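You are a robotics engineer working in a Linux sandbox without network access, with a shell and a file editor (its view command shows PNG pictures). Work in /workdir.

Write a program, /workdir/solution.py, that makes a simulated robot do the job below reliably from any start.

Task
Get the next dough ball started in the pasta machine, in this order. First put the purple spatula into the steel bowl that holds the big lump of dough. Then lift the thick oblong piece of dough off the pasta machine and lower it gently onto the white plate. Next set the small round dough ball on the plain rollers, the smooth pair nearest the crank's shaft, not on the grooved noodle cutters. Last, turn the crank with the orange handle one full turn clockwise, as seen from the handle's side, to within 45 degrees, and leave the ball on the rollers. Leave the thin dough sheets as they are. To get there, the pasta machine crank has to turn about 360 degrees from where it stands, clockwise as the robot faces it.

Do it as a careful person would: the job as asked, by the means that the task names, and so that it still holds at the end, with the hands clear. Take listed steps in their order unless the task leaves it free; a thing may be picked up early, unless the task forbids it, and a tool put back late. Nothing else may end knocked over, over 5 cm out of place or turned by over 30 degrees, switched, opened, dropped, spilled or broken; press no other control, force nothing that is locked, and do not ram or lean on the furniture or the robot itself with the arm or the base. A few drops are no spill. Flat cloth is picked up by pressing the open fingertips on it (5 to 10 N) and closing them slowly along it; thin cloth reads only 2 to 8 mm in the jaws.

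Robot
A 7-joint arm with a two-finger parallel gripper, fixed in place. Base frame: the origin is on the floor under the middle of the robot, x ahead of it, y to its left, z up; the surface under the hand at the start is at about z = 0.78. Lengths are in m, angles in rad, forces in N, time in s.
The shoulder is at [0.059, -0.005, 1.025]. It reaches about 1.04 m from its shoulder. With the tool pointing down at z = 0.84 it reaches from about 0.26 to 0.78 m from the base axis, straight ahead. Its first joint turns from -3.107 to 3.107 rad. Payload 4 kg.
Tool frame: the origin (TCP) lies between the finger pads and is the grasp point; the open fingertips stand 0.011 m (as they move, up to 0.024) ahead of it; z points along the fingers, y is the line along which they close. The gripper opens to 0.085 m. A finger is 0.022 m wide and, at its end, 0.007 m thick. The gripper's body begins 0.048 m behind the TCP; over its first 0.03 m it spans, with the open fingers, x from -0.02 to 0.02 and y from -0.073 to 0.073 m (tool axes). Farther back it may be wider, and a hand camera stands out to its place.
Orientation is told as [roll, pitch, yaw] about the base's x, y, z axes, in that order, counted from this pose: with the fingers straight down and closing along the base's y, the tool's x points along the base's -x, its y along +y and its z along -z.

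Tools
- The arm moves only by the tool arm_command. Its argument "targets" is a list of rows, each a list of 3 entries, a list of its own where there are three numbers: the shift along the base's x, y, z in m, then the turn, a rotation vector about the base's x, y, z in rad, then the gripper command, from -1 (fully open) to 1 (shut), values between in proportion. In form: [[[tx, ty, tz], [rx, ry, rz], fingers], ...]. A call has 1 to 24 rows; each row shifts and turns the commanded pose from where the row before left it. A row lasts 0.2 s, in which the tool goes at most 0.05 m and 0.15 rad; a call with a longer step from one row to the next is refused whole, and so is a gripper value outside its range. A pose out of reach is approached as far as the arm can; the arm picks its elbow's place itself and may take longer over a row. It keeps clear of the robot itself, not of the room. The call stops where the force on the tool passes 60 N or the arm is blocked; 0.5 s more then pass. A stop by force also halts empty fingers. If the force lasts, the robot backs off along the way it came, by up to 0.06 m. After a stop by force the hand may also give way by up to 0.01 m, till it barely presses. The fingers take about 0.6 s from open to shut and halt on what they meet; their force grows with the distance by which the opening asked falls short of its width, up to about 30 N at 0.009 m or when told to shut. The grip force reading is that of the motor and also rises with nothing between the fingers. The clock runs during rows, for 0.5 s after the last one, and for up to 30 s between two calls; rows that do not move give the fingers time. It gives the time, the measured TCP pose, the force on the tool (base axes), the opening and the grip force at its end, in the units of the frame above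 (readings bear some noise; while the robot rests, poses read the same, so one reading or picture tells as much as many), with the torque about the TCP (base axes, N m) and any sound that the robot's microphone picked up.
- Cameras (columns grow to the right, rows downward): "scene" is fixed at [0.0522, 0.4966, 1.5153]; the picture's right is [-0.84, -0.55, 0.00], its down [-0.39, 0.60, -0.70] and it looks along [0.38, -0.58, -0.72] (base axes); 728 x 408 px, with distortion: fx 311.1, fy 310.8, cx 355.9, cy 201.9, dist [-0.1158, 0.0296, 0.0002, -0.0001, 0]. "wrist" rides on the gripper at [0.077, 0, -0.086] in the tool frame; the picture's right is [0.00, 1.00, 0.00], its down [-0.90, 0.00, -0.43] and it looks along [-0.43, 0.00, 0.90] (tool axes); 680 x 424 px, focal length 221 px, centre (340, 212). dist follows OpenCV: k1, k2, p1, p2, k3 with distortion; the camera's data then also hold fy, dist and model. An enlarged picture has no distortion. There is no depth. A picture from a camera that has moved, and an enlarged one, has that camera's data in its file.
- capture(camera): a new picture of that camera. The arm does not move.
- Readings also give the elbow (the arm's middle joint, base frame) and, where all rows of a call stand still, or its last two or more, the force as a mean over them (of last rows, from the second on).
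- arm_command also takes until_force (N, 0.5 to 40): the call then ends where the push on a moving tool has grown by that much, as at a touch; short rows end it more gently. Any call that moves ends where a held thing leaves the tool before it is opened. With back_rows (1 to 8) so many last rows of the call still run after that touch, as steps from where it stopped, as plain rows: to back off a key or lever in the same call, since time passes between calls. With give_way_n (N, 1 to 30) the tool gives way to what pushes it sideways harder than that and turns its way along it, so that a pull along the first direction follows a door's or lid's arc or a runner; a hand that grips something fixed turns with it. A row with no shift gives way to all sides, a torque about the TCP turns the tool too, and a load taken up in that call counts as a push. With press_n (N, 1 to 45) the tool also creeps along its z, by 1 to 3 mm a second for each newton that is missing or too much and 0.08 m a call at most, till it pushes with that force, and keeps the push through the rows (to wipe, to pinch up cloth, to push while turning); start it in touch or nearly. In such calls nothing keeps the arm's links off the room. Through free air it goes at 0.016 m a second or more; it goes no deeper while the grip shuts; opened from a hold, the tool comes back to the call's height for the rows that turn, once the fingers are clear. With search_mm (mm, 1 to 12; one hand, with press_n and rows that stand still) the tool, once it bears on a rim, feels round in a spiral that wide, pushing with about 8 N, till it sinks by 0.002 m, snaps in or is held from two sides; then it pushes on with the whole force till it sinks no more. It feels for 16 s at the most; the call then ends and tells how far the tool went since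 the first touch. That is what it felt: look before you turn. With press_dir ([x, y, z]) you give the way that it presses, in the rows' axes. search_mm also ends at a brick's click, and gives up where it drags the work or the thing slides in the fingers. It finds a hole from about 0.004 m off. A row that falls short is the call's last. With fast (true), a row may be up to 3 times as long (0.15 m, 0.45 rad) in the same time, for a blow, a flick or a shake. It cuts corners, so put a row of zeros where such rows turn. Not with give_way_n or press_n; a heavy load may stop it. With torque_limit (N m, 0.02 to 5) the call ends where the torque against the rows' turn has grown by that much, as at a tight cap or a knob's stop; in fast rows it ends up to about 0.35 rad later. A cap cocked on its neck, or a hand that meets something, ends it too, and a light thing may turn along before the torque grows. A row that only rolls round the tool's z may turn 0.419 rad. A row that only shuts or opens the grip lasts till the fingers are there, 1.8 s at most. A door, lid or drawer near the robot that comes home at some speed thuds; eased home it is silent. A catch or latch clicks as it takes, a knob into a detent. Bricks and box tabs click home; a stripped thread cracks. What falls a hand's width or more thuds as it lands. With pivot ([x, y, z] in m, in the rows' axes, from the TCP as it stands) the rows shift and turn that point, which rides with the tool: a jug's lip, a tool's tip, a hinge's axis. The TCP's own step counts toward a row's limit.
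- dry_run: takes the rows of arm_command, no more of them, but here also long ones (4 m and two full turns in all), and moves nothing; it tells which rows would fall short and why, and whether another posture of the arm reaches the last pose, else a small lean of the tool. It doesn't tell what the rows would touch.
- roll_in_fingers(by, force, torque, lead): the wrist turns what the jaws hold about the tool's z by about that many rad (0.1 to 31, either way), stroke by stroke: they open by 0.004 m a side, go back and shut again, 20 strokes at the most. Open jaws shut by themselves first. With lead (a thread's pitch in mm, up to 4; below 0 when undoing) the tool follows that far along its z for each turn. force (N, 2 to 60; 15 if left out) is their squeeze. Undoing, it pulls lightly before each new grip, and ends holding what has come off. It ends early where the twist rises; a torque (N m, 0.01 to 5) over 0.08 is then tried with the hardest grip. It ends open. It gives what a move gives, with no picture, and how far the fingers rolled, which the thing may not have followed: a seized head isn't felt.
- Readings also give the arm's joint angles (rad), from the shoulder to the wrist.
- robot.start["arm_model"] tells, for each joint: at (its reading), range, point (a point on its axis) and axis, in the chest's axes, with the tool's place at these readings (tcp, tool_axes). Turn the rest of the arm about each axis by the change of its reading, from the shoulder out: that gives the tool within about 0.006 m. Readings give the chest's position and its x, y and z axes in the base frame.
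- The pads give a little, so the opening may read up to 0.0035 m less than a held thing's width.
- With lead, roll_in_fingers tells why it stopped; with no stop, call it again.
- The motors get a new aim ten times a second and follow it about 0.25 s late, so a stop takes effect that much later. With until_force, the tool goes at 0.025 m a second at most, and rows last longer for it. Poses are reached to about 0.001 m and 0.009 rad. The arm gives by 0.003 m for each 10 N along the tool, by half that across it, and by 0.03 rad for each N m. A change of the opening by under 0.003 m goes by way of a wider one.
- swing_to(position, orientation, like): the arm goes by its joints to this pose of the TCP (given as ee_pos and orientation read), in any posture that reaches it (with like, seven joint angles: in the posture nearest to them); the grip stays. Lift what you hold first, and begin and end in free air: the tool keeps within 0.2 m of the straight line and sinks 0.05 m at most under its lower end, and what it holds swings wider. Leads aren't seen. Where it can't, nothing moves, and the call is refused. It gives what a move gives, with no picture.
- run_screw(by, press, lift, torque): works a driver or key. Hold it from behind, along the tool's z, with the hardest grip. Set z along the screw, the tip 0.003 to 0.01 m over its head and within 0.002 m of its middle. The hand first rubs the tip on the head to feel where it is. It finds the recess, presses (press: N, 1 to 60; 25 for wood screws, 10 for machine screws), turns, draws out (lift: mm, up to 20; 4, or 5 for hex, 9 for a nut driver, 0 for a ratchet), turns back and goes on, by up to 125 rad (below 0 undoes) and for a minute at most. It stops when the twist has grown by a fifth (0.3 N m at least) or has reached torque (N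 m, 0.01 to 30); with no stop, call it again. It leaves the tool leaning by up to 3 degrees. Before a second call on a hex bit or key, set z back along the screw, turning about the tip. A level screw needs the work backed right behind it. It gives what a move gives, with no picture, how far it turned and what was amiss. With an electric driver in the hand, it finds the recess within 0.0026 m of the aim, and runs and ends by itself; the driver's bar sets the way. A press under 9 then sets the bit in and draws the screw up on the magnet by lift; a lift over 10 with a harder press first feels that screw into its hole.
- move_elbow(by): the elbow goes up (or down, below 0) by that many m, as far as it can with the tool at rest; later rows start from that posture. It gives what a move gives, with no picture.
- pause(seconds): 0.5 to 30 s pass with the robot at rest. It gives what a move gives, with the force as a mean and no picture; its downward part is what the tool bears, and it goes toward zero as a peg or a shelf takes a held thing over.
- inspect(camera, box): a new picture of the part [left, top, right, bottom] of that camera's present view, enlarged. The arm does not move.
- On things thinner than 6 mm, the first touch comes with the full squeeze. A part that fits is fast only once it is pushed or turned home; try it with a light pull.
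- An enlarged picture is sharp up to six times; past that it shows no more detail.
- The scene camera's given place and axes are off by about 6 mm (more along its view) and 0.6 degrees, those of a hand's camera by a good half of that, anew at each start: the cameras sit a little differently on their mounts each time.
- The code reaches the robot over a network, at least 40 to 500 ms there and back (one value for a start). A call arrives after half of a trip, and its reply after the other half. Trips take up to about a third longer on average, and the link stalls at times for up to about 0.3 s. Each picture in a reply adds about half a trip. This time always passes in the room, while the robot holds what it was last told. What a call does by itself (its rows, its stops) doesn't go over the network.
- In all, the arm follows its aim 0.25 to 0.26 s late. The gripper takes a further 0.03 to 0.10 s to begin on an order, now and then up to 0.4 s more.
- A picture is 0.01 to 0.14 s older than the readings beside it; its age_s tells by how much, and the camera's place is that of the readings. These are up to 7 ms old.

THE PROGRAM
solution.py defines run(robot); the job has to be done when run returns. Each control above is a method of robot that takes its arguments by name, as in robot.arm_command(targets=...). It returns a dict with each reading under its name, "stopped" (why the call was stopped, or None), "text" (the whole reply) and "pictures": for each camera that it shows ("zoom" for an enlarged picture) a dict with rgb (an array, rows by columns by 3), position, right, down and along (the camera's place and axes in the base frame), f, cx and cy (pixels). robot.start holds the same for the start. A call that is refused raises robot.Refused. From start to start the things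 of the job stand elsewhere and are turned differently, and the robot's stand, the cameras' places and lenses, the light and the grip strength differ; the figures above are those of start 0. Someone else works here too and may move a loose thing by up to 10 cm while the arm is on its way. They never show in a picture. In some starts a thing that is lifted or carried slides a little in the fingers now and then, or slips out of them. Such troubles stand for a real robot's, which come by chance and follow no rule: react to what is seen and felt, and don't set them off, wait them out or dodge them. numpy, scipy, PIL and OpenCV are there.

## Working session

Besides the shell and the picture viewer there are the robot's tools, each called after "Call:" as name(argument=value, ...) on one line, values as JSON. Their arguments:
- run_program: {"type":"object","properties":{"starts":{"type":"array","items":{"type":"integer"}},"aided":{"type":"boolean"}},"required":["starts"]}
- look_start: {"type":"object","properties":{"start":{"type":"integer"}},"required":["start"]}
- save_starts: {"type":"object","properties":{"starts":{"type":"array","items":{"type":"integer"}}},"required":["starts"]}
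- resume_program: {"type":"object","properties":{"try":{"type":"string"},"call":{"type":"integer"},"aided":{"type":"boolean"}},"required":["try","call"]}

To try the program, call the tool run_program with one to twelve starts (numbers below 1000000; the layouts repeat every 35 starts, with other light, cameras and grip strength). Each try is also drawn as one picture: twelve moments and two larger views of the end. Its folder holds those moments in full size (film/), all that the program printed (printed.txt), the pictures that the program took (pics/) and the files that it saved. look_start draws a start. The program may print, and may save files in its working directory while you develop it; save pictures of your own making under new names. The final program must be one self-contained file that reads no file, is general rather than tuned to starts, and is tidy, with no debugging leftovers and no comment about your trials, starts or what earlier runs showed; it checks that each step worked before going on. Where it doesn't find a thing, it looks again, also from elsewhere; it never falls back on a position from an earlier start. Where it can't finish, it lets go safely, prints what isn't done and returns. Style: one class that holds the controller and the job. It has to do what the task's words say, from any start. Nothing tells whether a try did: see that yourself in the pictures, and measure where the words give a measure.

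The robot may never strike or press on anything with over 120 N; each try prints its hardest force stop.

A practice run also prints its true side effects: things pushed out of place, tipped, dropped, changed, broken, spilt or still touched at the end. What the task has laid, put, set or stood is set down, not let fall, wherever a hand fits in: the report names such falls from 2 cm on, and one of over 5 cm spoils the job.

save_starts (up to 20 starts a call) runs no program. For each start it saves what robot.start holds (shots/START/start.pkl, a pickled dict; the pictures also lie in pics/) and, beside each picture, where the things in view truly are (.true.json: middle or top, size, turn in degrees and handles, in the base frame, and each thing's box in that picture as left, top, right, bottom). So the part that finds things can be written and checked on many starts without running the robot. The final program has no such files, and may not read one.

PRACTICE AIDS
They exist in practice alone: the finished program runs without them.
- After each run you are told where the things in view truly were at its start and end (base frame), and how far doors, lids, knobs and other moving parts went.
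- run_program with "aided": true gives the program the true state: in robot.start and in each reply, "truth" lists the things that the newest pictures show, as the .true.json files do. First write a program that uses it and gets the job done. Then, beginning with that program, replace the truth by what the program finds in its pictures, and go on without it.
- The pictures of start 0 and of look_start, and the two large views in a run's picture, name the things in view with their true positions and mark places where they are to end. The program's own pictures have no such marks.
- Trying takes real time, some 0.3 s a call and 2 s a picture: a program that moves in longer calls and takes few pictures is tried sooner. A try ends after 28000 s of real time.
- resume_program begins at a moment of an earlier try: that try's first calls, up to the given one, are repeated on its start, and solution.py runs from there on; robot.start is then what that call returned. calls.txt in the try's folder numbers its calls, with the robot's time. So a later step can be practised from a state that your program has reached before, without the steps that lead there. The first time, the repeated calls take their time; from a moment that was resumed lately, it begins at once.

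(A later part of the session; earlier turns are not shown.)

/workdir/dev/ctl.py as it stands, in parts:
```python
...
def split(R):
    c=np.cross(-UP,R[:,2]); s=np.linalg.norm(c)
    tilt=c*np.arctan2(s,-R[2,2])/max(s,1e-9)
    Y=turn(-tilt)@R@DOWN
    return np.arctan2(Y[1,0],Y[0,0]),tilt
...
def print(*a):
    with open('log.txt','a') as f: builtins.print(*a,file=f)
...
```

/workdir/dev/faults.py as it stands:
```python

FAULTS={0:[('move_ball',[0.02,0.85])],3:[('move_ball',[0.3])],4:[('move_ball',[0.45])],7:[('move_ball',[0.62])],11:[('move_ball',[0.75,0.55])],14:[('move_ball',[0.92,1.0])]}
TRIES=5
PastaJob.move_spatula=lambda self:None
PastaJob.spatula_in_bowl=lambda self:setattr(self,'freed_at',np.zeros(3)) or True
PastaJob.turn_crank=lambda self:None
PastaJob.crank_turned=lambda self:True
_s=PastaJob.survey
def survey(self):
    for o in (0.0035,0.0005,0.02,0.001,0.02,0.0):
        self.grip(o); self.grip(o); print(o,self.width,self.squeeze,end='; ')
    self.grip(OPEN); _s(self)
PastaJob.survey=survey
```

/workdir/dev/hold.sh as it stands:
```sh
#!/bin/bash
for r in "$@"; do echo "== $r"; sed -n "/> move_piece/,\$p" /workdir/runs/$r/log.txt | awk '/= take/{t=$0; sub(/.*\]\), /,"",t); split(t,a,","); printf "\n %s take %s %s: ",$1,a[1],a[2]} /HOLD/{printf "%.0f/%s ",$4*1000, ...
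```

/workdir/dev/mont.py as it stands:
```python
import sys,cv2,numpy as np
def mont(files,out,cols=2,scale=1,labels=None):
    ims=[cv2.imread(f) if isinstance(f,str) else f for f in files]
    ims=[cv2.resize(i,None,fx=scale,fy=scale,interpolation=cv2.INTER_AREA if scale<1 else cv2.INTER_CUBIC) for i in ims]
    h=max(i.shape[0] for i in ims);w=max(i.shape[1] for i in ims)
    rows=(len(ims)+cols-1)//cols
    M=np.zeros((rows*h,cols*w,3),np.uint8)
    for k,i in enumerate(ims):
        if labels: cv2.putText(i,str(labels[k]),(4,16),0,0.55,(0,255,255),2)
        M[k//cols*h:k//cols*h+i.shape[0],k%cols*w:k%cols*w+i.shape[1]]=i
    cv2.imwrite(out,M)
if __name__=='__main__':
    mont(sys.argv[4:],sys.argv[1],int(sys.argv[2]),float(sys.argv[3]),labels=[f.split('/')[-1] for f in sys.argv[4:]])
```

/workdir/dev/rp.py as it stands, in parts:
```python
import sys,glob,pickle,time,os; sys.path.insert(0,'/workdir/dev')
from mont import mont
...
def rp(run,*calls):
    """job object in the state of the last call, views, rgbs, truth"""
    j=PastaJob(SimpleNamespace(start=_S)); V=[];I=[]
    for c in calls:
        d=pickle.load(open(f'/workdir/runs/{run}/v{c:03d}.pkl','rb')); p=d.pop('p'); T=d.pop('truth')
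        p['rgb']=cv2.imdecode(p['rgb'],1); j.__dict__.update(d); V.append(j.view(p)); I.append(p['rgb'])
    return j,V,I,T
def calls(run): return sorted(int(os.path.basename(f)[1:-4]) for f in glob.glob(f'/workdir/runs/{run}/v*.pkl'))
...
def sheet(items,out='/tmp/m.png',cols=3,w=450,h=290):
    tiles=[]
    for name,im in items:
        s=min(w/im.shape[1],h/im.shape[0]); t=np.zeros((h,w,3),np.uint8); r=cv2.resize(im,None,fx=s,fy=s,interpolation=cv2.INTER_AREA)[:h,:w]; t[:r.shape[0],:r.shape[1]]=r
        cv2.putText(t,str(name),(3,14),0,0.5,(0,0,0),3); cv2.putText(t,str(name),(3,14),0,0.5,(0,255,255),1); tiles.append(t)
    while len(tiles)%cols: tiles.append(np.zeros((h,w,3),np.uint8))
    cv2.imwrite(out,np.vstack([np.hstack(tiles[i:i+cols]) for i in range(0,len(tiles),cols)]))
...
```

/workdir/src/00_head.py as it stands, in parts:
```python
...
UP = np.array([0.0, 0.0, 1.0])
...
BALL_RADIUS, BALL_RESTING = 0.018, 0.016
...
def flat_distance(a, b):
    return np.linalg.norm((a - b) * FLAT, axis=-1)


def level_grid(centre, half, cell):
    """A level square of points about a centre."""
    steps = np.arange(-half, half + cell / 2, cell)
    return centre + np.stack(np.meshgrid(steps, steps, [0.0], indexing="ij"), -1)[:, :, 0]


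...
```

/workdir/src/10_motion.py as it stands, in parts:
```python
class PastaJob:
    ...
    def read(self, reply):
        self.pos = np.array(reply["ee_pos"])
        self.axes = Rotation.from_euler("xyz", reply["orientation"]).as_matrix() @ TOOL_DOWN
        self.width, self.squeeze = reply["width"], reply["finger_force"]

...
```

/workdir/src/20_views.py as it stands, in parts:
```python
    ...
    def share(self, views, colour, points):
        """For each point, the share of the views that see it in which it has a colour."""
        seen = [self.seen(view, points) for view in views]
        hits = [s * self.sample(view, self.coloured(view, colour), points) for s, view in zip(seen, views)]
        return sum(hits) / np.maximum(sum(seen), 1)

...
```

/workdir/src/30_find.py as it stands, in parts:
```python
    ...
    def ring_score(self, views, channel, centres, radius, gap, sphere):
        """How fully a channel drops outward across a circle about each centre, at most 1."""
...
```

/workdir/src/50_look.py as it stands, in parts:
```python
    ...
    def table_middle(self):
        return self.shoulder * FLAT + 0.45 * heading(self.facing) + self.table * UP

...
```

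```bash
cd /workdir; for s in 0 3 4 7 11 14; do echo "== $s"; sed -n '/INJECT/,$p' runs/021_start$s/log.txt | grep "find_ball\|find_stray\|TRUE dough ball\|INJECT\|= take\|Mishap\|> search" | sed 's/  */ /g; s/\[ /[/g; s/None ((\[.*\]), \(0[.0-9]*\), \([0-9.]*\).*/\1 \2/' | awk '/TRUE/{ if ($0 !~ /0\.(79|78|80|91)[0-9]?\]/) next} {$2=""; print}' | cut -c1-100 | head -32 | paste - - ; done; cat > /tmp/t.py <<'E'
import sys; sys.path.insert(0,'/workdir/dev')
from rp import *
it=[]
for s in (3,4,7,11):
    run=f'021_start{s}'; L=open(f'/workdir/runs/{run}/log.txt').read().splitlines()
    c=[int(l.split()[0]) for l in L if '= find_stray' in l][-1 if s==11 else 0]; cs=calls(run); i=cs.index(c)
    for c in (cs[i],cs[i+2],cs[i+3],cs[-1]):
        j,V,I,T=rp(run,c); it.append((f'{s}:{c}',I[0][...,::-1]))
sheet(it,cols=4,w=340,h=230)
E
python /tmp/t.py
```

```text
== 0
81  INJECT move_ball 0.02	82  TRUE dough ball [0.799, 0.049, 0.796]
86  ! move_ball Mishap('the fingers are empty')	93  = find_ball None 0.63
97  = find_ball [0.7976 0.0498 0.8013] 0.73	97  = find_stray_ball [0.7976 0.0498 0.8013]
101  = find_ball [0.7971 0.0496 0.8013] 0.74	105  = find_ball [0.7983 0.0493 0.8013] 0.65
109  = take 0.028 1.7	112  INJECT move_ball 0.85
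113  TRUE dough ball [0.601, -0.307, 0.796]	117  ! move_ball Mishap('the fingers are empty')
124  = find_ball None 0.22	128  = find_ball [0.602 -0.305 0.807] 0.6
128  = find_stray_ball [0.602 -0.305 0.807]	132  = find_ball [0.6012 -0.3045 0.807 ] 0.71
137  = find_ball [0.6009 -0.3036 0.807 ] 0.6	141  = take 0.0269 1.2
149  TRUE dough ball [0.568, -0.381, 0.91]	155  = find_ball [0.5687 -0.376 0.9108] 0.73
159  = find_ball [0.5689 -0.3761 0.9108] 0.72	163  = find_ball [0.5687 -0.3761 0.9108] 0.72
== 3
82  INJECT move_ball 0.3	83  TRUE dough ball [0.736, -0.123, 0.799]
87  ! move_ball Mishap('the fingers are empty')	94  = find_ball None 0.63
98  = find_ball [0.7322 -0.1212 0.7949] 0.51	98  = find_stray_ball [0.7322 -0.1212 0.7949]
102  = find_ball [0.732 -0.1229 0.7949] 0.51	106  = find_ball None 0.24
106  ! move_ball Mishap('the ball has been moved')	114  = find_ball None 0.24
118  = find_ball [0.732 -0.1221 0.7949] 0.52	122  = find_ball None 0.23
122  ! move_ball Mishap('the ball has been moved')	130  = find_ball None 0.23
134  = find_ball [0.7321 -0.1217 0.7949] 0.51	138  = find_ball None 0.24
138  ! move_ball Mishap('the ball has been moved')	146  = find_ball None 0.24
150  = find_ball [0.7322 -0.1212 0.7949] 0.51	155  = find_ball [0.7267 -0.1214 0.7949] 0.27
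159  = take 0.0276 1.8	166  TRUE dough ball [0.567, -0.44, 0.914]
173  = find_ball [0.5664 -0.4329 0.9099] 0.5	177  = find_ball [0.566 -0.4329 0.9099] 0.5
181  = find_ball [0.5663 -0.4334 0.9099] 0.48	
== 4
88  INJECT move_ball 0.45	89  TRUE dough ball [0.706, -0.229, 0.799]
93  ! move_ball Mishap('the fingers are empty')	100  = find_ball None 0.64
104  = find_ball [0.7023 -0.2288 0.7958] 0.54	104  = find_stray_ball [0.7023 -0.2288 0.7958]
108  = find_ball [0.7019 -0.2294 0.7958] 0.54	113  = find_ball [0.7091 -0.2243 0.7958] 0.36
117  = take 0.0256 2.5	124  TRUE dough ball [0.618, -0.435, 0.914]
131  = find_ball [0.6178 -0.4318 0.9108] 0.7	135  = find_ball [0.6179 -0.4317 0.9108] 0.7
139  = find_ball [0.6179 -0.4316 0.9108] 0.7	
== 7
79  INJECT move_ball 0.62	80  TRUE dough ball [0.671, -0.151, 0.802]
81  TRUE dough ball [0.689, -0.154, 0.798]	84  ! move_ball Mishap('the fingers are empty')
91  = find_ball None 0.52	95  = find_ball [0.6888 -0.1488 0.795 ] 0.52
95  = find_stray_ball [0.6888 -0.1488 0.795 ]	99  = find_ball [0.6889 -0.1508 0.795 ] 0.53
104  = find_ball [0.6901 -0.1491 0.795 ] 0.34	107  TRUE dough ball [0.69, -0.15, 0.799]
108  = take 0.0282 2.7	114  TRUE dough ball [0.567, -0.386, 0.913]
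121  = find_ball [0.5663 -0.3825 0.91 ] 0.69	125  = find_ball [0.5665 -0.382 0.91 ] 0.71
129  = find_ball [0.5663 -0.3823 0.91 ] 0.7	
== 11
83  INJECT move_ball 0.75	84  TRUE dough ball [0.628, -0.279, 0.801]
88  ! move_ball Mishap('the fingers are empty')	95  = find_ball None 0.63
99  = find_ball [0.6244 -0.2724 0.796 ] 0.53	99  = find_stray_ball [0.6244 -0.2724 0.796 ]
103  = find_ball [0.6248 -0.2745 0.796 ] 0.67	107  = find_ball [0.619 -0.2719 0.796 ] 0.54
111  = take 0.0275 2.4	114  INJECT move_ball 0.55
115  TRUE dough ball [0.567, -0.343, 0.795]	119  ! move_ball Mishap('the fingers are empty')
126  = find_ball [0.5696 -0.3643 0.911 ] 0.32	130  = find_ball None 0.32
134  = find_ball [0.5671 -0.3398 0.8 ] 0.66	134  = find_stray_ball [0.5671 -0.3398 0.8 ]
138  = find_ball [0.5669 -0.3399 0.8 ] 0.72	143  = find_ball [0.5666 -0.3387 0.8 ] 0.66
147  = take 0.0278 1.6	153  TRUE dough ball [0.567, -0.435, 0.913]
154  TRUE dough ball [0.566, -0.431, 0.911]	159  = find_ball [0.5664 -0.4252 0.911 ] 0.7
163  = find_ball [0.5664 -0.4251 0.911 ] 0.7	167  = find_ball [0.5663 -0.4252 0.911 ] 0.7
== 14
78  INJECT move_ball 0.92	79  TRUE dough ball [0.622, -0.328, 0.795]
83  ! move_ball Mishap('the fingers are empty')	90  = find_ball [0.6071 -0.3542 0.9104] 0.3
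94  = find_ball None 0.32	98  = find_ball [0.6215 -0.3281 0.8028] 0.67
98  = find_stray_ball [0.6215 -0.3281 0.8028]	102  = find_ball [0.6216 -0.3264 0.8028] 0.74
106  = find_ball [0.6216 -0.3264 0.8028] 0.65	110  = take 0.0257 2.4
113  INJECT move_ball 1.0	114  TRUE dough ball [0.567, -0.43, 0.912]
118  ! move_ball Mishap('the fingers are empty')	125  = find_ball [0.5662 -0.4254 0.9104] 0.69
129  = find_ball [0.5664 -0.4248 0.9104] 0.67	131  = find_ball [0.5664 -0.4239 0.9104] 0.61
135  = take 0.0269 0.9	142  TRUE dough ball [0.566, -0.442, 0.916]
143  TRUE dough ball [0.566, -0.438, 0.913]	148  = find_ball [0.5654 -0.4319 0.9104] 0.57
152  = find_ball [0.5651 -0.4323 0.9104] 0.57	156  = find_ball [0.5656 -0.4318 0.9104] 0.55
```

View /tmp/m.png

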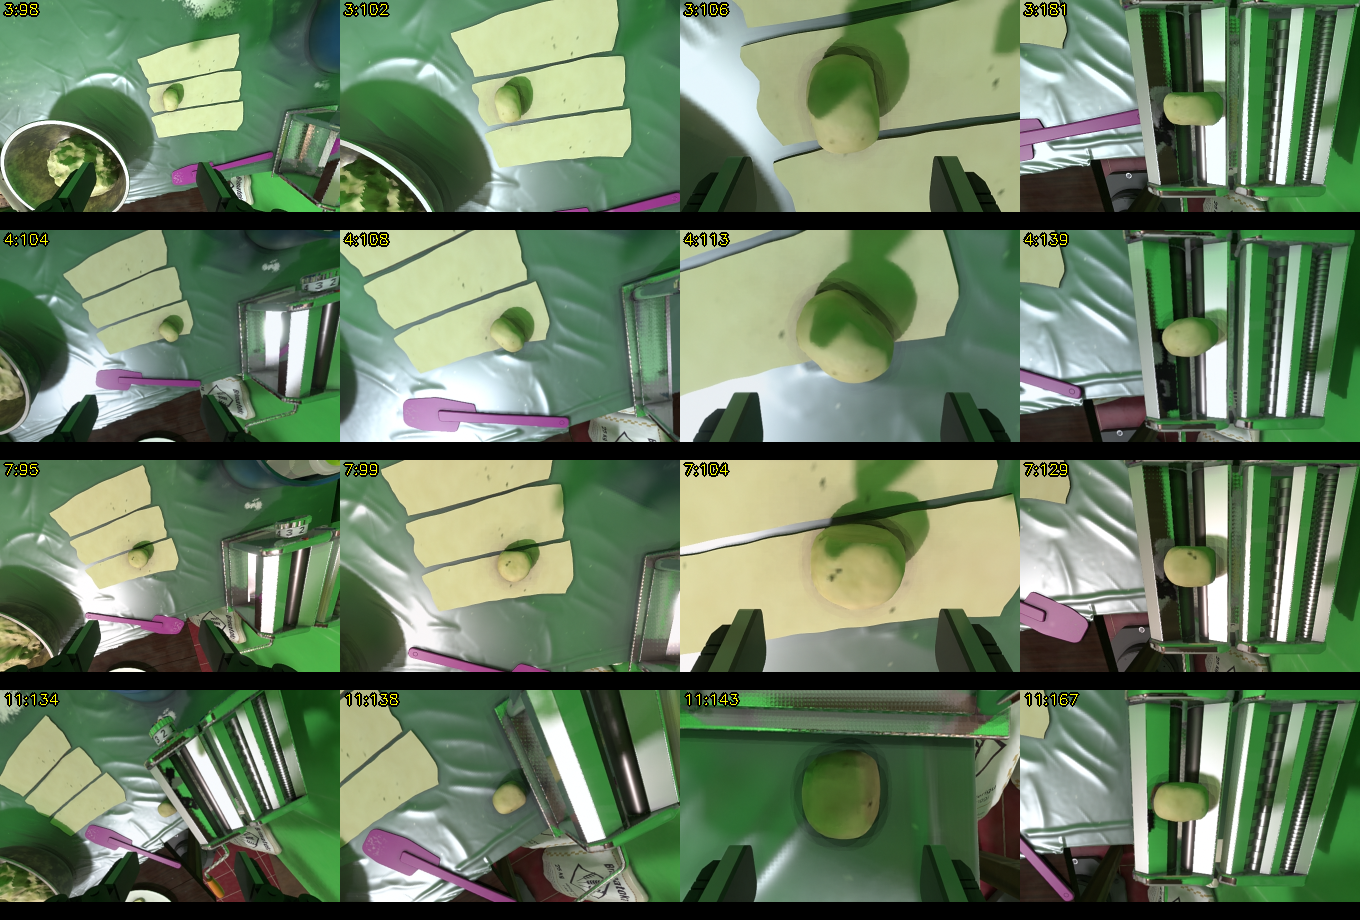

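```bash
cd /workdir; cat > /tmp/t.py <<'E'
import sys; sys.path.insert(0,'/workdir/dev')
from rp import *
for run in [os.path.basename(r) for r in sorted(glob.glob('/workdir/runs/021_*')+glob.glob('/workdir/runs/018_start6'))]:
    L=open(f'/workdir/runs/{run}/log.txt').read().splitlines(); cs=calls(run)
    marks=[int(l.split()[0]) for l in L if '= find_stray' in l or '= locate_ball' in l]
    o=run
    for c in marks[:5]:
        j,V,I,T=rp(run,*[k for k in cs if k<=c][-2:]); ball=np.array(T['dough ball']['centre'])
        grid=level_grid(j.table_middle()+BALL_RESTING*UP,0.6,0.0045)
        filled=ndimage.uniform_filter(j.share(V,'dough',grid),4); C=grid[filled>0.25]
        s=j.ring_score(V,lambda v:v.warmth+v.light/2,C,BALL_RADIUS,0.0045,True); far=flat_distance(C,ball)>0.025
        if far.any():
            p=C[far][s[far].argmax()]; o+=' | true %.2f false %.2f %s'%(s[~far].max() if (~far).any() else 0,s[far].max(),((p-j.origin)@j.frame)[:2].round(2))
    print(o)
E
python /tmp/t.py
```

```text
018_start6 | true 0.69 false 0.39 [0.23 0.36] | true 0.00 false 0.40 [0.23 0.36] | true 0.71 false 0.39 [0.23 0.36] | true 0.72 false 0.40 [0.23 0.36] | true 0.72 false 0.40 [0.23 0.36]
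021_start0 | true 0.74 false 0.39 [0.23 0.36] | true 0.73 false 0.43 [0.25 0.79] | true 0.73 false 0.40 [0.15 0.35] | true 0.62 false 0.41 [0.23 0.19] | true 0.73 false 0.40 [0.08 0.32]
021_start11 | true 0.71 false 0.41 [0.23 0.36] | true 0.53 false 0.39 [0.22 0.34] | true 0.67 false 0.36 [0.08 0.33] | true 0.67 false 0.40 [0.23 0.19] | true 0.74 false 0.38 [0.08 0.32]
021_start14 | true 0.70 false 0.38 [0.23 0.36] | true 0.67 false 0.43 [0.23 0.19] | true 0.74 false 0.37 [0.21 0.19] | true 0.32 false 0.46 [0.21 0.19]
021_start3 | true 0.72 false 0.41 [0.23 0.36] | true 0.50 false 0.39 [0.22 0.35] | true 0.51 false 0.41 [0.07 0.58] | true 0.51 false 0.40 [0.22 0.35] | true 0.50 false 0.40 [0.07 0.58]
021_start4 | true 0.74 false 0.41 [0.22 0.36] | true 0.58 false 0.41 [0.11 0.17] | true 0.57 false 0.39 [0.11 0.17]
021_start7 | true 0.70 false 0.37 [0.23 0.36] | true 0.53 false 0.41 [0.06 0.65] | true 0.56 false 0.37 [0.22 0.19]
```

```bash
cd /workdir && ls && wc -l src/*.py && cat dev/build.sh && cat src/00_head.py src/10_motion.py
```

```text
dev
pics
runs
shots
solution.py
src
start0
  122 src/00_head.py
  196 src/10_motion.py
  137 src/20_views.py
  173 src/30_find.py
  109 src/40_plan.py
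  169 src/50_look.py
  294 src/60_job.py
 1200 total
#!/bin/bash
cd /workdir
if [ "$1" = clean ]; then cat src/*.py > solution.py; elif [ "$1" = faults ]; then cat src/*.py dev/debug.py dev/faults.py > solution.py; else cat src/*.py dev/debug.py > solution.py; fi
python -c "import ast;ast.parse(open('solution.py').read())" && python -m pyflakes solution.py 2>/dev/null; wc -l solution.py
"""Start the next dough ball in the pasta machine.

The spatula goes into the bowl, the oblong piece of dough onto the plate and the
ball onto the plain rollers; then the crank is turned once. Units are m, rad and N.
"""
import itertools
from contextlib import suppress
from types import SimpleNamespace

import cv2
import numpy as np
from scipy import ndimage
from scipy.optimize import least_squares, minimize
from scipy.spatial.transform import Rotation

UP = np.array([0.0, 0.0, 1.0])
FLAT = np.array([1.0, 1.0, 0.0])
TOOL_DOWN = np.diag([-1.0, 1.0, -1.0])

# The arm and its hand.
OPEN, NIP = 0.085, 0.0035
HAND_LENGTH = 0.31
WRIST_REACH = (0.275, 0.712)
SPIN_RANGE = 2.3
CAMERA_AT = np.array([0.077, 0.0, -0.086])
HAND_SPHERES = np.array([  # x, y, z in the tool's frame, and radius
    (0, 0.03, -0.005, 0.015), (0, -0.03, -0.005, 0.015),
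    (0, 0.05, -0.055, 0.022), (0, -0.05, -0.055, 0.022),
    (0.08, 0.025, -0.1, 0.025), (0.08, -0.025, -0.1, 0.025),
    (-0.045, 0, -0.11, 0.025), (0.055, 0, -0.16, 0.03),
    (0, 0, -0.09, 0.042), (0, 0, -0.14, 0.046), (0, 0, -0.2, 0.048), (0, 0, -0.26, 0.05)])

TABLE_ABOUT = 0.78
TRAVEL_HEIGHT = 0.19
TRIES = 5

# The loose things; heights are counted from the table.
SPATULA_LENGTH, SPATULA_THICKNESS = 0.266, 0.008
BOWL_RADIUS, BOWL_HEIGHT = 0.118, 0.093
BOWL_WALL = ([0.07, 0.087, 0.095, 0.101, 0.107, 0.113, 0.118, 0.126, 0.127],
             [0.003, 0.01, 0.02, 0.03, 0.05, 0.075, 0.095, 0.095, 0.0])
PLATE_RADIUS, PLATE_HEIGHT, PLATE_FLOOR = 0.1, 0.019, 0.007
PIECE_SIZE = (0.085, 0.065)
BALL_RADIUS, BALL_RESTING = 0.018, 0.016
BALL_DEPTH = 0.012  # how far ahead of the TCP the ball's centre is held

# The machine. Its frame stands between the plain rollers, with x along them and away
# from the crank, y toward the crank's shaft and z up. Its long edges are given as (y, z).
ROLLER_HEIGHT = 0.1
SHAFT = np.array([0.0, 0.0145, 0.0])
HANDLE_BACK, HANDLE_SIZE, CRANK_RADIUS = 0.228, (0.08, 0.025), 0.083
GUIDE_EDGE, GUIDE_SLOPE = (-0.0133, 0.0163), -0.4
BALL_SEAT = np.array([0.0, 0.0, 0.031])
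MACHINE_EDGES = np.array([(47.5, 12), (33, 21), (14, 18), (-13.3, 16.3), (-32.5, 24), (-51.5, 22),
                          (-65.5, 19), (-84, 19), (-92, 22), (-101, 21)]) / 1000


def turn(vector):
    return Rotation.from_rotvec(vector).as_matrix()


def turn_vector(matrix):
    return Rotation.from_matrix(matrix).as_rotvec()


def unit(vectors):
    return vectors / np.maximum(np.linalg.norm(vectors, axis=-1, keepdims=True), 1e-9)


def wrap(angle):
    return (angle + np.pi) % (2 * np.pi) - np.pi


def heading(angle):
    return np.stack([np.cos(angle), np.sin(angle), np.zeros_like(angle)], -1)


def bearing(vector):
    return np.arctan2(vector[1], vector[0])


def flat_distance(a, b):
    return np.linalg.norm((a - b) * FLAT, axis=-1)


def level_grid(centre, half, cell):
    """A level square of points about a centre."""
    steps = np.arange(-half, half + cell / 2, cell)
    return centre + np.stack(np.meshgrid(steps, steps, [0.0], indexing="ij"), -1)[:, :, 0]


def meet(origins, rays):
    """The point nearest to several lines of sight."""
    across = np.eye(3) - rays[:, :, None] * rays[:, None, :]
    return np.linalg.lstsq(across.sum(0), np.einsum("nij,nj->i", across, origins), rcond=None)[0]


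def tool_axes(spin, lean=0.0, toward=0.0):
    """Tool axes with the camera on the side `spin` and the fingers leaning `toward`."""
    return turn(-lean * heading(toward + np.pi / 2)) @ turn((spin + np.pi) * UP) @ TOOL_DOWN


def spin_and_tilt(axes):
    """The side of the camera, and the turn that takes the fingers away from straight down."""
    tilt = unit(np.cross(-UP, axes[:, 2])) * np.arccos(np.clip(-axes[2, 2], -1, 1))
    return bearing(turn(-tilt) @ axes[:, 0]), tilt


def fingers(opening):
    """The gripper command for an opening."""
    return float(np.clip(1 - 2 * opening / OPEN, -1, 1))


def tip_ahead(width):
    """How far the fingertips stand ahead of the TCP at an opening."""
    return 0.011 + 0.94 * (np.sqrt(0.0571 ** 2 - (width / 2 - 0.0049) ** 2) - 0.043)


class Mishap(Exception):
    """Something did not go as planned, so the step at hand has to begin anew."""


class PastaJob:
    """The arm's controller, the perception and the four steps of the job."""

    def __init__(self, robot):
        self.robot = robot
        self.arm = robot.start["arm_model"]
        self.chest = np.array(robot.start["chest position"])
        self.shoulder = self.chest + self.arm["point"][1]
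        self.read(robot.start)
        self.aim, self.aim_axes, self.opening = self.pos, self.axes, OPEN
        self.mount_error = np.zeros(6)
        self.cast = self.colour_cast([robot.start["pictures"]["wrist"]])
        self.camera_axes = self.axes.T @ self.view(robot.start["pictures"]["wrist"]).axes
        self.table = TABLE_ABOUT
        self.facing = self.azimuth(self.pos)
        self.spatula = self.bowl = self.rests = self.plate = self.ball = None
        self.origin = self.frame = self.handle = None
        self.turned, self.pinches = 0.0, 0
        self.taken_from = None
        self.freed_at = self.pos

    # ---- Moving ----

    def read(self, reply):
        self.pos = np.array(reply["ee_pos"])
        self.axes = Rotation.from_euler("xyz", reply["orientation"]).as_matrix() @ TOOL_DOWN
        self.width, self.squeeze = reply["width"], reply["finger_force"]

    def azimuth(self, point):
        return bearing(point - self.shoulder)

    def outward(self, line, point):
        """Of the two directions along a line, the one that leads away from the robot at a point."""
        return line if line @ heading(self.azimuth(point)) > 0 else -line

    def tool_pose(self, joints):
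        pos, axes = np.array(self.arm["tcp"]), np.array(self.arm["tool_axes"]).T
        for i in reversed(range(7)):
            step = turn(unit(np.array(self.arm["axis"][i])) * (joints[i] - self.arm["at"][i]))
            pos = step @ (pos - self.arm["point"][i]) + self.arm["point"][i]
            axes = step @ axes
        return pos + self.chest, axes

    def posture(self, pos, axes):
        """Joint angles, with the elbow up, that bring the tool to a pose."""
        azimuth = self.azimuth(pos)
        low, high = np.array(self.arm["range"]).T
        guess = [-azimuth, 0.5, 0, 1.3, 0, 1.3, wrap(spin_and_tilt(axes)[0] - azimuth)]

        def miss(joints):
            p, r = self.tool_pose(joints)
            return np.r_[10 * (p - pos), 3 * turn_vector(r @ axes.T), 0.03 * joints[2]]

        guess = np.clip(guess, low + 0.06, high - 0.06)
        return least_squares(miss, guess, bounds=(low + 0.05, high - 0.05)).x

    def in_reach(self, pos, axes):
        wrist = pos - HAND_LENGTH * axes[:, 2]
        return (WRIST_REACH[0] <= np.linalg.norm(wrist - self.shoulder) <= WRIST_REACH[1]
                and abs(wrap(spin_and_tilt(axes)[0] - self.azimuth(wrist))) < SPIN_RANGE)

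    def upright(self, point, spin, offset=(0, 0, 0)):
        """The most nearly vertical pose in reach that has a point at an offset in the tool's frame."""
        for lean in sorted(np.arange(-0.6, 0.9, 0.03), key=abs):
            axes = tool_axes(spin, lean, self.azimuth(point))
            if self.in_reach(point - axes @ offset, axes):
                return point - axes @ offset, axes
        raise Mishap("a place that the job needs is out of reach")

    def swing(self, pos, axes):
        """Go to a pose in free air by the joints, so that the elbow ends up."""
        angles = Rotation.from_matrix(axes @ TOOL_DOWN).as_euler("xyz")
        try:
            self.read(self.robot.swing_to(position=pos.tolist(), orientation=angles.tolist(),
                                          like=self.posture(pos, axes).tolist()))
            self.aim, self.aim_axes = self.pos, self.axes
        except self.robot.Refused:
            self.move(pos, axes)

    def follow(self, poses, until_force=None):
        """Run through poses, one a row; True if a touch that was asked for ended it early."""
        options = {"until_force": until_force} if until_force else {}
        for first in range(0, len(poses), 24):
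            rows = []
            for pos, axes in poses[first:first + 24]:
                rows.append([(pos - self.aim).tolist(),
                             turn_vector(axes @ self.aim_axes.T).tolist(), fingers(self.opening)])
                self.aim, self.aim_axes = pos, axes
            reply = self.robot.arm_command(targets=rows, **options)
            self.read(reply)
            stopped = reply["stopped"] or ""
            lost = self.taken_from is not None and ("left the tool" in stopped or not self.holding())
            if lost or stopped or np.linalg.norm(self.pos - self.aim) > 0.02:
                self.aim, self.aim_axes = self.pos, self.axes
                if lost:
                    self.taken_from = None
                    raise Mishap("the fingers are empty")
                if until_force and "as was asked" in stopped:
                    return True
                raise Mishap(stopped or "the arm fell short of its aim")
        return False

    def move(self, pos, axes=None, step=0.04, until_force=None):
        """Go straight to a pose, spinning the way round that the last joint allows."""
        axes = self.aim_axes if axes is None else axes
        (spin0, tilt0), (spin1, tilt1) = spin_and_tilt(self.aim_axes), spin_and_tilt(axes)
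        here, there = self.azimuth(self.aim), self.azimuth(pos)
        spin = wrap(spin1 - spin0)
        if abs(spin) > 0.3:
            spin = wrap(there - here) + wrap(spin1 - there) - wrap(spin0 - here)
        count = int(1 + max(np.linalg.norm(pos - self.aim) / step,
                            (abs(spin) + np.linalg.norm(tilt1 - tilt0)) / (0.07 + 1.5 * step)))
        poses = [(self.aim + u * (pos - self.aim),
                  turn(tilt0 + u * (tilt1 - tilt0)) @ tool_axes(spin0 + u * spin))
                 for u in np.arange(1, count + 1) / count]
        return self.follow(poses, until_force)

    def shift(self, offset, step=0.02, until_force=None):
        return self.move(self.aim + offset, step=step, until_force=until_force)

    def rise(self, step=0.03):
        """Back out along the fingers to the height at which the hand clears everything."""
        lack = self.table + TRAVEL_HEIGHT - self.aim[2]
        if lack > 0.005:
            self.shift(self.aim_axes[:, 2] * lack / self.aim_axes[2, 2], step)

    def travel(self, pos, axes, step=0.04):
        """Go up, across and down along the fingers to a pose, and end exactly there."""
        self.rise(min(step, 0.03))
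        lack = max(self.table + TRAVEL_HEIGHT - pos[2], 0)
        self.move(pos + axes[:, 2] * lack / axes[2, 2], axes, step)
        if lack:
            self.approach(pos, axes)

    def approach(self, pos, axes):
        """Go slowly to a pose among the things on the table, giving up at a touch."""
        if self.move(pos, axes, 0.02, until_force=5):
            raise Mishap("something is in the hand's way")
        self.settle(pos, axes)

    def settle(self, pos, axes):
        """Take out what the measured pose still lacks of a pose just gone to."""
        for _ in range(2):
            if 0.0008 < np.linalg.norm(pos - self.pos) < 0.01:
                self.move(self.aim + pos - self.pos, axes @ self.axes.T @ self.aim_axes)

    def grip(self, opening):
        self.opening = opening
        self.follow([(self.aim, self.aim_axes)] * 2)

    def take(self, opening):
        """Close on a thing, see that it is held, and keep in mind where it could be put back."""
        self.grip(opening)
        self.taken_from = self.aim, self.aim_axes
        self.grip(opening)

    def work_fingers(self, openings, **options):
        self.opening = openings[-1]
        rows = [[[0, 0, 0], [0, 0, 0], fingers(opening)] for opening in openings]
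        self.read(self.robot.arm_command(targets=rows, **options))

    def holding(self):
        """Whether something keeps the fingers apart. Dough gives way, so a slack grip is tightened."""
        for _ in range(2):
            if self.squeeze < 0.9 and self.opening > 2 * NIP:
                self.work_fingers([self.opening - NIP])
        return self.squeeze >= 0.9 and (self.opening > 0 or self.width > NIP)

    def lower(self, depth, force):
        """Lower what is held; True if something came to bear it."""
        return self.shift(-depth * UP, 0.003, until_force=force)

    def release(self, opening):
        """Open the fingers and draw the hand back."""
        if self.opening < 0.03:
            self.freed_at = self.pos
        self.taken_from = None
        self.grip(opening)
        self.shift(-0.04 * self.aim_axes[:, 2], 0.008)
        self.rise()

    def recover(self):
        """Empty the hand, putting a held thing back where it came from, and get clear."""
        with suppress(Mishap):
            if self.taken_from is not None:
                pos, axes = self.taken_from
                self.travel(pos - 0.04 * axes[:, 2], axes, 0.03)
                self.shift(0.04 * axes[:, 2], 0.003, until_force=2)
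        opening = max(self.opening, min(self.width + 0.02, OPEN), 0.03)
        for _ in range(3):
            with suppress(Mishap):
                self.release(opening)
                return self.grip(OPEN)
            with suppress(Mishap):
                self.shift(0.02 * UP, 0.005)
```

```bash
cd /workdir && cat src/20_views.py src/30_find.py
```

```text
    # ---- Pictures ----

    @staticmethod
    def colour_cast(pictures):
        """How far a camera leans from blue to red, read off the green wall and cloth."""
        pixels = np.concatenate([picture["rgb"][::3, ::3].reshape(-1, 3) for picture in pictures])
        red, green, blue = np.log(pixels.T + 8.0)
        leans = (red - blue)[(green - np.maximum(red, blue) > 0.2) & (green > np.log(70))]
        return float(np.median(leans)) if len(leans) else 0.0

    def view(self, picture, on_hand=True):
        """A picture as balanced log colours, with its camera corrected for the mount's error."""
        u, _, vt = np.linalg.svd(np.c_[picture["right"], picture["down"], picture["along"]])
        axes, pos = u @ vt, np.array(picture["position"], float)
        if on_hand:
            pos, axes = pos + axes @ self.mount_error[:3], axes @ turn(self.mount_error[3:])
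        cast = self.cast if on_hand else self.colour_cast([picture])
        smooth = cv2.GaussianBlur(np.float32(picture["rgb"]), (0, 0), 0.8)
        red, green, blue = cv2.split(np.log((smooth + 8) / 255))
        return SimpleNamespace(
            grey=cv2.cvtColor(picture["rgb"], cv2.COLOR_RGB2GRAY), pos=pos, axes=axes,
            light=green, redness=red - green - cast / 2, warmth=red - blue - cast,
            focal=np.array([picture["f"], picture.get("fy", picture["f"])]),
            centre=np.array([picture["cx"], picture["cy"]]) - 0.5,
            dist=np.array(picture.get("dist", np.zeros(5)), float),
            jaws=self.width / OPEN if on_hand else None)

    @staticmethod
    def coloured(view, colour):
        """The pixels of a view that have a named colour."""
        light, redness, warmth = view.light, view.redness, view.warmth
        if colour == "purple":
            return (redness > 0.12) & (warmth < 0.05 + 0.33 * redness) & (light + redness > -1.2)
        if colour == "orange":
            return (warmth + np.maximum(redness, 0) > 0.95) & (redness > -0.3) & (light > -0.95)
        if colour == "white":
            return (abs(redness) < 0.2) & (abs(warmth) < 0.17) & (light > -0.55)
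        return (warmth > 0.21) & (warmth < 0.85) & (redness < 0.14) & (light > -0.9)

    @staticmethod
    def slopes(view, points):
        local = (points - view.pos) @ view.axes
        return np.clip(local[..., :2] / np.maximum(local[..., 2:], 1e-3), -2, 2)

    def project(self, view, points):
        slopes = self.slopes(view, points)
        r2 = (slopes ** 2).sum(-1, keepdims=True)
        return slopes * (1 + view.dist[0] * r2 + view.dist[1] * r2 ** 2) * view.focal + view.centre

    @staticmethod
    def rays(view, pixels):
        bent = (pixels - view.centre) / view.focal
        slopes = bent
        for _ in range(6 if view.dist.any() else 0):
            r2 = (slopes ** 2).sum(-1, keepdims=True)
            slopes = bent / (1 + view.dist[0] * r2 + view.dist[1] * r2 ** 2)
        return unit(np.c_[slopes, np.ones(len(slopes))]) @ view.axes.T

    def seen(self, view, points):
        """Which points lie in a view and are not hidden by the fingers."""
        pixels = self.project(view, points)
        inside = ((pixels >= 0) & (pixels <= np.array(view.grey.shape[::-1]) - 1)).all(-1)
        if view.jaws is None:
            return inside
        slopes = self.slopes(view, points)
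        aside, low = abs(slopes[..., 0]) - 0.33 * view.jaws, slopes[..., 1]
        return inside & (low < np.where(aside < -0.02, 0.6, 0.065 + 0.5 * np.maximum(aside - 0.08, 0)))

    def sample(self, view, image, points):
        """An image of a view read where some points appear in it."""
        pixels = self.project(view, points)
        return ndimage.map_coordinates(np.float32(image), [pixels[..., 1], pixels[..., 0]],
                                       order=1, mode="nearest")

    def share(self, views, colour, points):
        """For each point, the share of the views that see it in which it has a colour."""
        seen = [self.seen(view, points) for view in views]
        hits = [s * self.sample(view, self.coloured(view, colour), points) for s, view in zip(seen, views)]
        return sum(hits) / np.maximum(sum(seen), 1)

    def photo(self):
        return self.robot.capture(camera="wrist")["pictures"]["wrist"]

    def look(self):
        return self.view(self.photo())

    def close_up(self, point, radius):
        """An enlarged hand camera picture of what lies within a radius of a point."""
        frame = self.view(self.robot.start["pictures"]["wrist"])
        height, width = frame.grey.shape
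        frame.pos, frame.axes = self.pos + self.axes @ CAMERA_AT, self.axes @ self.camera_axes
        pixels = self.project(frame, point + radius * np.r_[frame.axes.T, -frame.axes.T])
        low = np.clip(pixels.min(0), 0, [width - 40, height - 40])
        high = np.clip(pixels.max(0), low + 40, [width, height])
        reply = self.robot.inspect(camera="wrist", box=[int(v) for v in (*low, *high)])
        return self.view(reply["pictures"]["zoom"])

    def calibrate(self, pictures):
        """Fit the hand camera's mount and the table's height to features seen from several poses."""
        self.mount_error, self.cast = np.zeros(6), self.colour_cast(pictures)
        sift = cv2.SIFT_create(contrastThreshold=0.015, enable_precise_upscale=True)
        views, marks, looks, pairs = [self.view(picture) for picture in pictures], [], [], []
        for view in views:
            keys, patterns = sift.detectAndCompute(view.grey, None)
            marks.append(self.rays(view, np.array([key.pt for key in keys])) @ view.axes)
            looks.append(np.sqrt(patterns / patterns.sum(1, keepdims=True)))
        for i, j in itertools.combinations(range(len(views)), 2):
            pairs += [(i, j, marks[i][best.queryIdx], marks[j][best.trainIdx])
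                      for best, second in cv2.BFMatcher().knnMatch(looks[i], looks[j], 2)
                      if best.distance < 0.78 * second.distance]
        one, other, mark, other_mark = map(np.array, zip(*pairs))
        places, axes = np.array([v.pos for v in views]), np.array([v.axes for v in views])

        def crossings(error):
            """Of each pair of rays: the miss in pixels, the nearer range, the angle, the height."""
            origins, turned = places + axes @ error[:3], axes @ turn(error[3:])
            a = np.einsum("nij,nj->ni", turned[one], mark)
            b = np.einsum("nij,nj->ni", turned[other], other_mark)
            base, normal = origins[other] - origins[one], np.cross(a, b)
            angle = np.linalg.norm(normal, axis=1) + 1e-9
            far_a, far_b = ((np.cross(base, ray) * normal).sum(1) / angle ** 2 for ray in (b, a))
            miss = (base * normal).sum(1) / angle / (np.hypot(far_a, far_b) + 1e-9) * views[0].focal[0]
            return miss, np.minimum(far_a, far_b), angle, origins[one, 2] + far_a * a[:, 2]

        error = np.zeros(6)
        miss, distance, angle, _ = crossings(error)
        usable = (abs(miss) < 12) & (distance > 0.15) & (distance < 1.5) & (angle > 0.05)
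        for scale in (3, 1, 0.4, 0.3):
            error = least_squares(lambda e: np.r_[crossings(e)[0][usable], 60 * e], error,
                                  loss="cauchy", f_scale=scale, x_scale=0.003).x
        self.mount_error = error
        miss, _, angle, height = crossings(error)
        height = height[usable & (abs(miss) < 0.8) & (angle > 0.25) & (abs(height - self.table) < 0.05)]
        if len(height) > 30:
            near = abs(height[:, None] - height) < 0.004
            self.table = float(np.median(height[near[near.sum(1).argmax()]]))

    # ---- Finding things ----

    def patches(self, view, colour, least=30):
        """The rays and mean redness of each whole patch of a colour in a view."""
        mask = cv2.morphologyEx(np.uint8(self.coloured(view, colour)), cv2.MORPH_CLOSE, np.ones((5, 5)))
        count, labels, stats, _ = cv2.connectedComponentsWithStats(mask)
        for label in 1 + np.flatnonzero(stats[1:count, cv2.CC_STAT_AREA] >= least):
            patch = labels == label
            if not (patch[[0, -1]].any() or patch[:, [0, -1]].any()):
                yield self.rays(view, np.argwhere(patch)[:, ::-1]), view.redness[patch].mean()

    @staticmethod
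    def outline(view, rays, height):
        """A patch as it would lie at a height: its middle, long direction, length and width."""
        if rays[:, 2].max() > -0.2 or view.pos[2] < height + 0.03:
            return None
        points = view.pos + rays * (height - view.pos[2]) / rays[:, 2:]
        areas = (rays @ view.axes[:, 2] / -rays[:, 2]) ** 3
        middle = np.average(points, 0, areas)
        along = np.r_[np.linalg.eigh(np.cov(points[:, :2].T, aweights=areas))[1][:, 1], 0]
        s, t = (points - middle) @ along, (points - middle) @ np.cross(UP, along)
        area = areas.sum() * (height - view.pos[2]) ** 2 / view.focal.prod()
        return SimpleNamespace(middle=middle, along=along, s=s, t=t, length=np.ptp(s), width=np.ptp(t),
                               solid=area > 0.4 * np.ptp(s) * np.ptp(t))

    def find_spatula(self, views):
        """The spatula's middle and the direction from there to its handle's end, or None."""
        sights = []
        for view in views:
            for rays, _ in self.patches(view, "purple", 100):
                shape = self.outline(view, rays, self.table + 0.006)
                if shape is None or not (0.2 < shape.length < 0.55 and shape.width > 0.03):
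                    continue
                share = (shape.s - shape.s.min()) / shape.length
                if shape.t[share > 0.6].std() > shape.t[share < 0.4].std():
                    share = 1 - share
                stem = (share > 0.55) & (share < 0.95)
                line = np.polyfit(shape.s[stem], shape.t[stem], 1)
                ends = [shape.middle + s * shape.along + np.polyval(line, s) * np.cross(UP, shape.along)
                        for s in shape.s[[share.argmin(), share.argmax()]]]
                sights.append((view.pos, np.array(ends)))
        poses = [(0.008, ends) for _, ends in sights]
        for one, other in itertools.combinations(sights, 2):
            eyes = np.array([one[0], other[0]])
            if np.linalg.norm(eyes[0] - eyes[1]) > 0.05:
                rays = unit(np.stack([one[1], other[1]], 1) - eyes)
                ends = np.array([meet(eyes, pair) for pair in rays])
                poses.append((np.linalg.norm(np.cross(ends[:, None] - eyes, rays), axis=-1).max(), ends))
        poses = [(doubt + abs(np.linalg.norm(ends[1] - ends[0]) - SPATULA_LENGTH) / 2, ends)
                 for doubt, ends in poses if ends[:, 2].min() > self.table - 0.02]
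        doubt, ends = min(poses, key=lambda pose: pose[0], default=(1, None))
        return (ends.mean(0), unit(ends[1] - ends[0])) if doubt < 0.016 else None

    def ring_score(self, views, channel, centres, radius, gap, sphere):
        """How fully a channel drops outward across a circle about each centre, at most 1."""
        angles = np.linspace(0, 2 * np.pi, 32 if sphere else 64, endpoint=False)
        total, count = 0, 10
        for view in views:
            spokes = heading(angles)
            if sphere:
                sight = unit(centres - view.pos)[:, None]
                side = unit(np.cross(sight, view.axes[:, 0]))
                spokes = spokes[:, :1] * side + spokes[:, 1:2] * np.cross(sight, side)
            inner, outer = (centres[:, None] + (radius + d) * spokes for d in (-gap, gap))
            seen = self.seen(view, inner) & self.seen(view, outer)
            image = channel(view)
            drop = self.sample(view, image, inner) - self.sample(view, image, outer)
            total, count = total + (seen * drop / (abs(drop) + 0.1)).sum(1), count + seen.sum(1)
        return total / count

    def find_round(self, views, around, half, colour, channel, radius, least=0.25, sphere=False):
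        """The centre of a round thing at the height of `around` and within `half` of it, or None."""
        cell = min(radius / 4, 0.01)
        grid = level_grid(around, half, cell)
        filled = ndimage.uniform_filter(self.share(views, colour, grid), int(radius / cell))
        centres = grid[(filled > 0.25) | (half < 1.5 * radius)]
        for gap in (cell, 0.004, 0.0025):
            if not len(centres):
                return None
            scores = self.ring_score(views, channel, centres, radius, gap, sphere)
            if gap == cell:
                self.last_score = scores.max()
            if gap == cell and scores.max() < least:
                return None
            best = centres[scores.argmax()]
            weights = np.maximum(scores - 0.85 * scores.max(), 0) * (flat_distance(centres, best) < 2 * gap)
            found = np.average(centres, 0, weights + 1e-12)
            centres = level_grid(found, 1.5 * gap, gap / 4).reshape(-1, 3)
        return found

    def ring_stays(self, centre, radius, channel, tolerance):
        """Whether a new picture shows a round thing no farther than a tolerance from its place."""
        centres = level_grid(centre, 0.12, 0.005).reshape(-1, 3)
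        scores = self.ring_score([self.look()], channel, centres, radius, 0.005, False)
        return scores[flat_distance(centres, centre) < tolerance].max() > max(0.88 * scores.max(), 0.2)

    def find_plate(self, views, around, half):
        around = around * FLAT + (self.table + PLATE_HEIGHT) * UP
        return self.find_round(views, around, half, "white", lambda v: v.light, PLATE_RADIUS)

    def find_bowl(self, views, around, half):
        around = around * FLAT + (self.table + BOWL_HEIGHT) * UP
        return self.find_round(views, around, half, "dough", lambda v: v.warmth, BOWL_RADIUS)

    def find_ball(self, views, around, half, least=0.25):
        return self.find_round(views, around, half, "dough", lambda v: v.warmth + v.light / 2,
                               BALL_RADIUS, least, sphere=True)

    def find_oblongs(self, views, colour, size, slack, redness=(-9, 9)):
        """The things of a colour and size over the table; those that most views agree on come first."""
        patches = [(view, rays) for view in views for rays, red in self.patches(view, colour)
                   if redness[0] < red < redness[1]]
        found = []
        for pair in itertools.combinations(patches, 2):
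            eyes = np.array([view.pos for view, _ in pair])
            sights = unit(np.array([rays.mean(0) for _, rays in pair]))
            middle = meet(eyes, sights)
            miss = np.linalg.norm(np.cross(middle - eyes[0], sights[0]))
            if np.linalg.norm(np.cross(*sights)) < 0.15 or miss > 0.008:
                continue
            if not -0.01 < middle[2] - self.table < 0.22 or flat_distance(middle, self.shoulder) > 0.9:
                continue
            one, other = (self.outline(view, rays, middle[2]) for view, rays in pair)
            if one and other and one.solid and other.solid:
                misfit = miss + max(abs(s.length - size[0]) + abs(s.width - size[1]) for s in (one, other))
                along = unit(one.along + other.along * np.sign(one.along @ other.along))
                found.append(SimpleNamespace(misfit=misfit, middle=middle, along=along))
        found = [f for f in found if f.misfit < slack]
        return sorted(found, key=lambda f: (-sum(flat_distance(f.middle, g.middle) < 0.02 for g in found),
                                            f.misfit))

    def find_handle(self, views):
        return next(iter(self.find_oblongs(views, "orange", HANDLE_SIZE, 0.04, (0.15, 9))), None)

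    def find_piece(self, views):
        others = [(self.ball, 0.03), (self.bowl, BOWL_RADIUS), (self.on_machine(self.handle), 0.06)]
        for piece in self.find_oblongs(views, "dough", PIECE_SIZE, 0.065):
            if all(other is None or flat_distance(piece.middle, other) > radius for other, radius in others):
                return piece
        return None

    def edge_score(self, views, origin, yaw, offsets, gap):
        """How well the machine's long edges match some views, for each sideways offset."""
        frame = turn(yaw * UP)
        lines = np.linspace(-0.06, 0.06, 24)[:, None, None] * frame[:, 0] + MACHINE_EDGES @ frame[:, 1:].T
        points = origin + lines + np.reshape(offsets, (-1, 1, 1, 1)) * frame[:, 1]
        score = 0
        for view in views:
            image = view.light + view.redness / 2
            step = (self.sample(view, image, points + gap * frame[:, 1])
                    - self.sample(view, image, points - gap * frame[:, 1]))
            step = self.seen(view, points) * step / (abs(step) + 0.25)
            score = score + abs(step.reshape(len(points), 4, 6, -1).mean(2)).mean((1, 2))
        return score / len(views)

    def fit_machine(self, views, origin, yaw, half):
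        """The origin and yaw near a guess at which the machine's edges match, or None."""
        offsets = np.arange(-half, half, 0.001)
        guesses = [(origin + up * UP, yaw + spin) for up in (-0.008, -0.004, 0, 0.004, 0.008)
                   for spin in np.arange(-6, 7) * 0.0125]
        scores = np.array([self.edge_score(views, *guess, offsets, 0.0012) for guess in guesses])
        best, k = np.unravel_index(scores.argmax(), scores.shape)
        origin, yaw = guesses[best]

        def pose(x):
            return origin + (offsets[k] + x[0] / 1000) * heading(yaw + np.pi / 2) + x[1] / 1000 * UP, yaw + x[2] / 100

        fit = minimize(lambda x: 0.002 * x[1] ** 2 - self.edge_score(views, *pose(x), 0.0, 0.0007)[0],
                       np.zeros(3), method="Nelder-Mead",
                       options={"initial_simplex": np.r_[np.eye(3), [np.zeros(3)]], "xatol": 0.03})
        self.last_score = (-fit.fun, scores.max(), np.sort(scores.max(0)[abs(offsets - offsets[k]) > 0.005])[-1])
        return pose(fit.x) if -fit.fun > 0.4 else None
```

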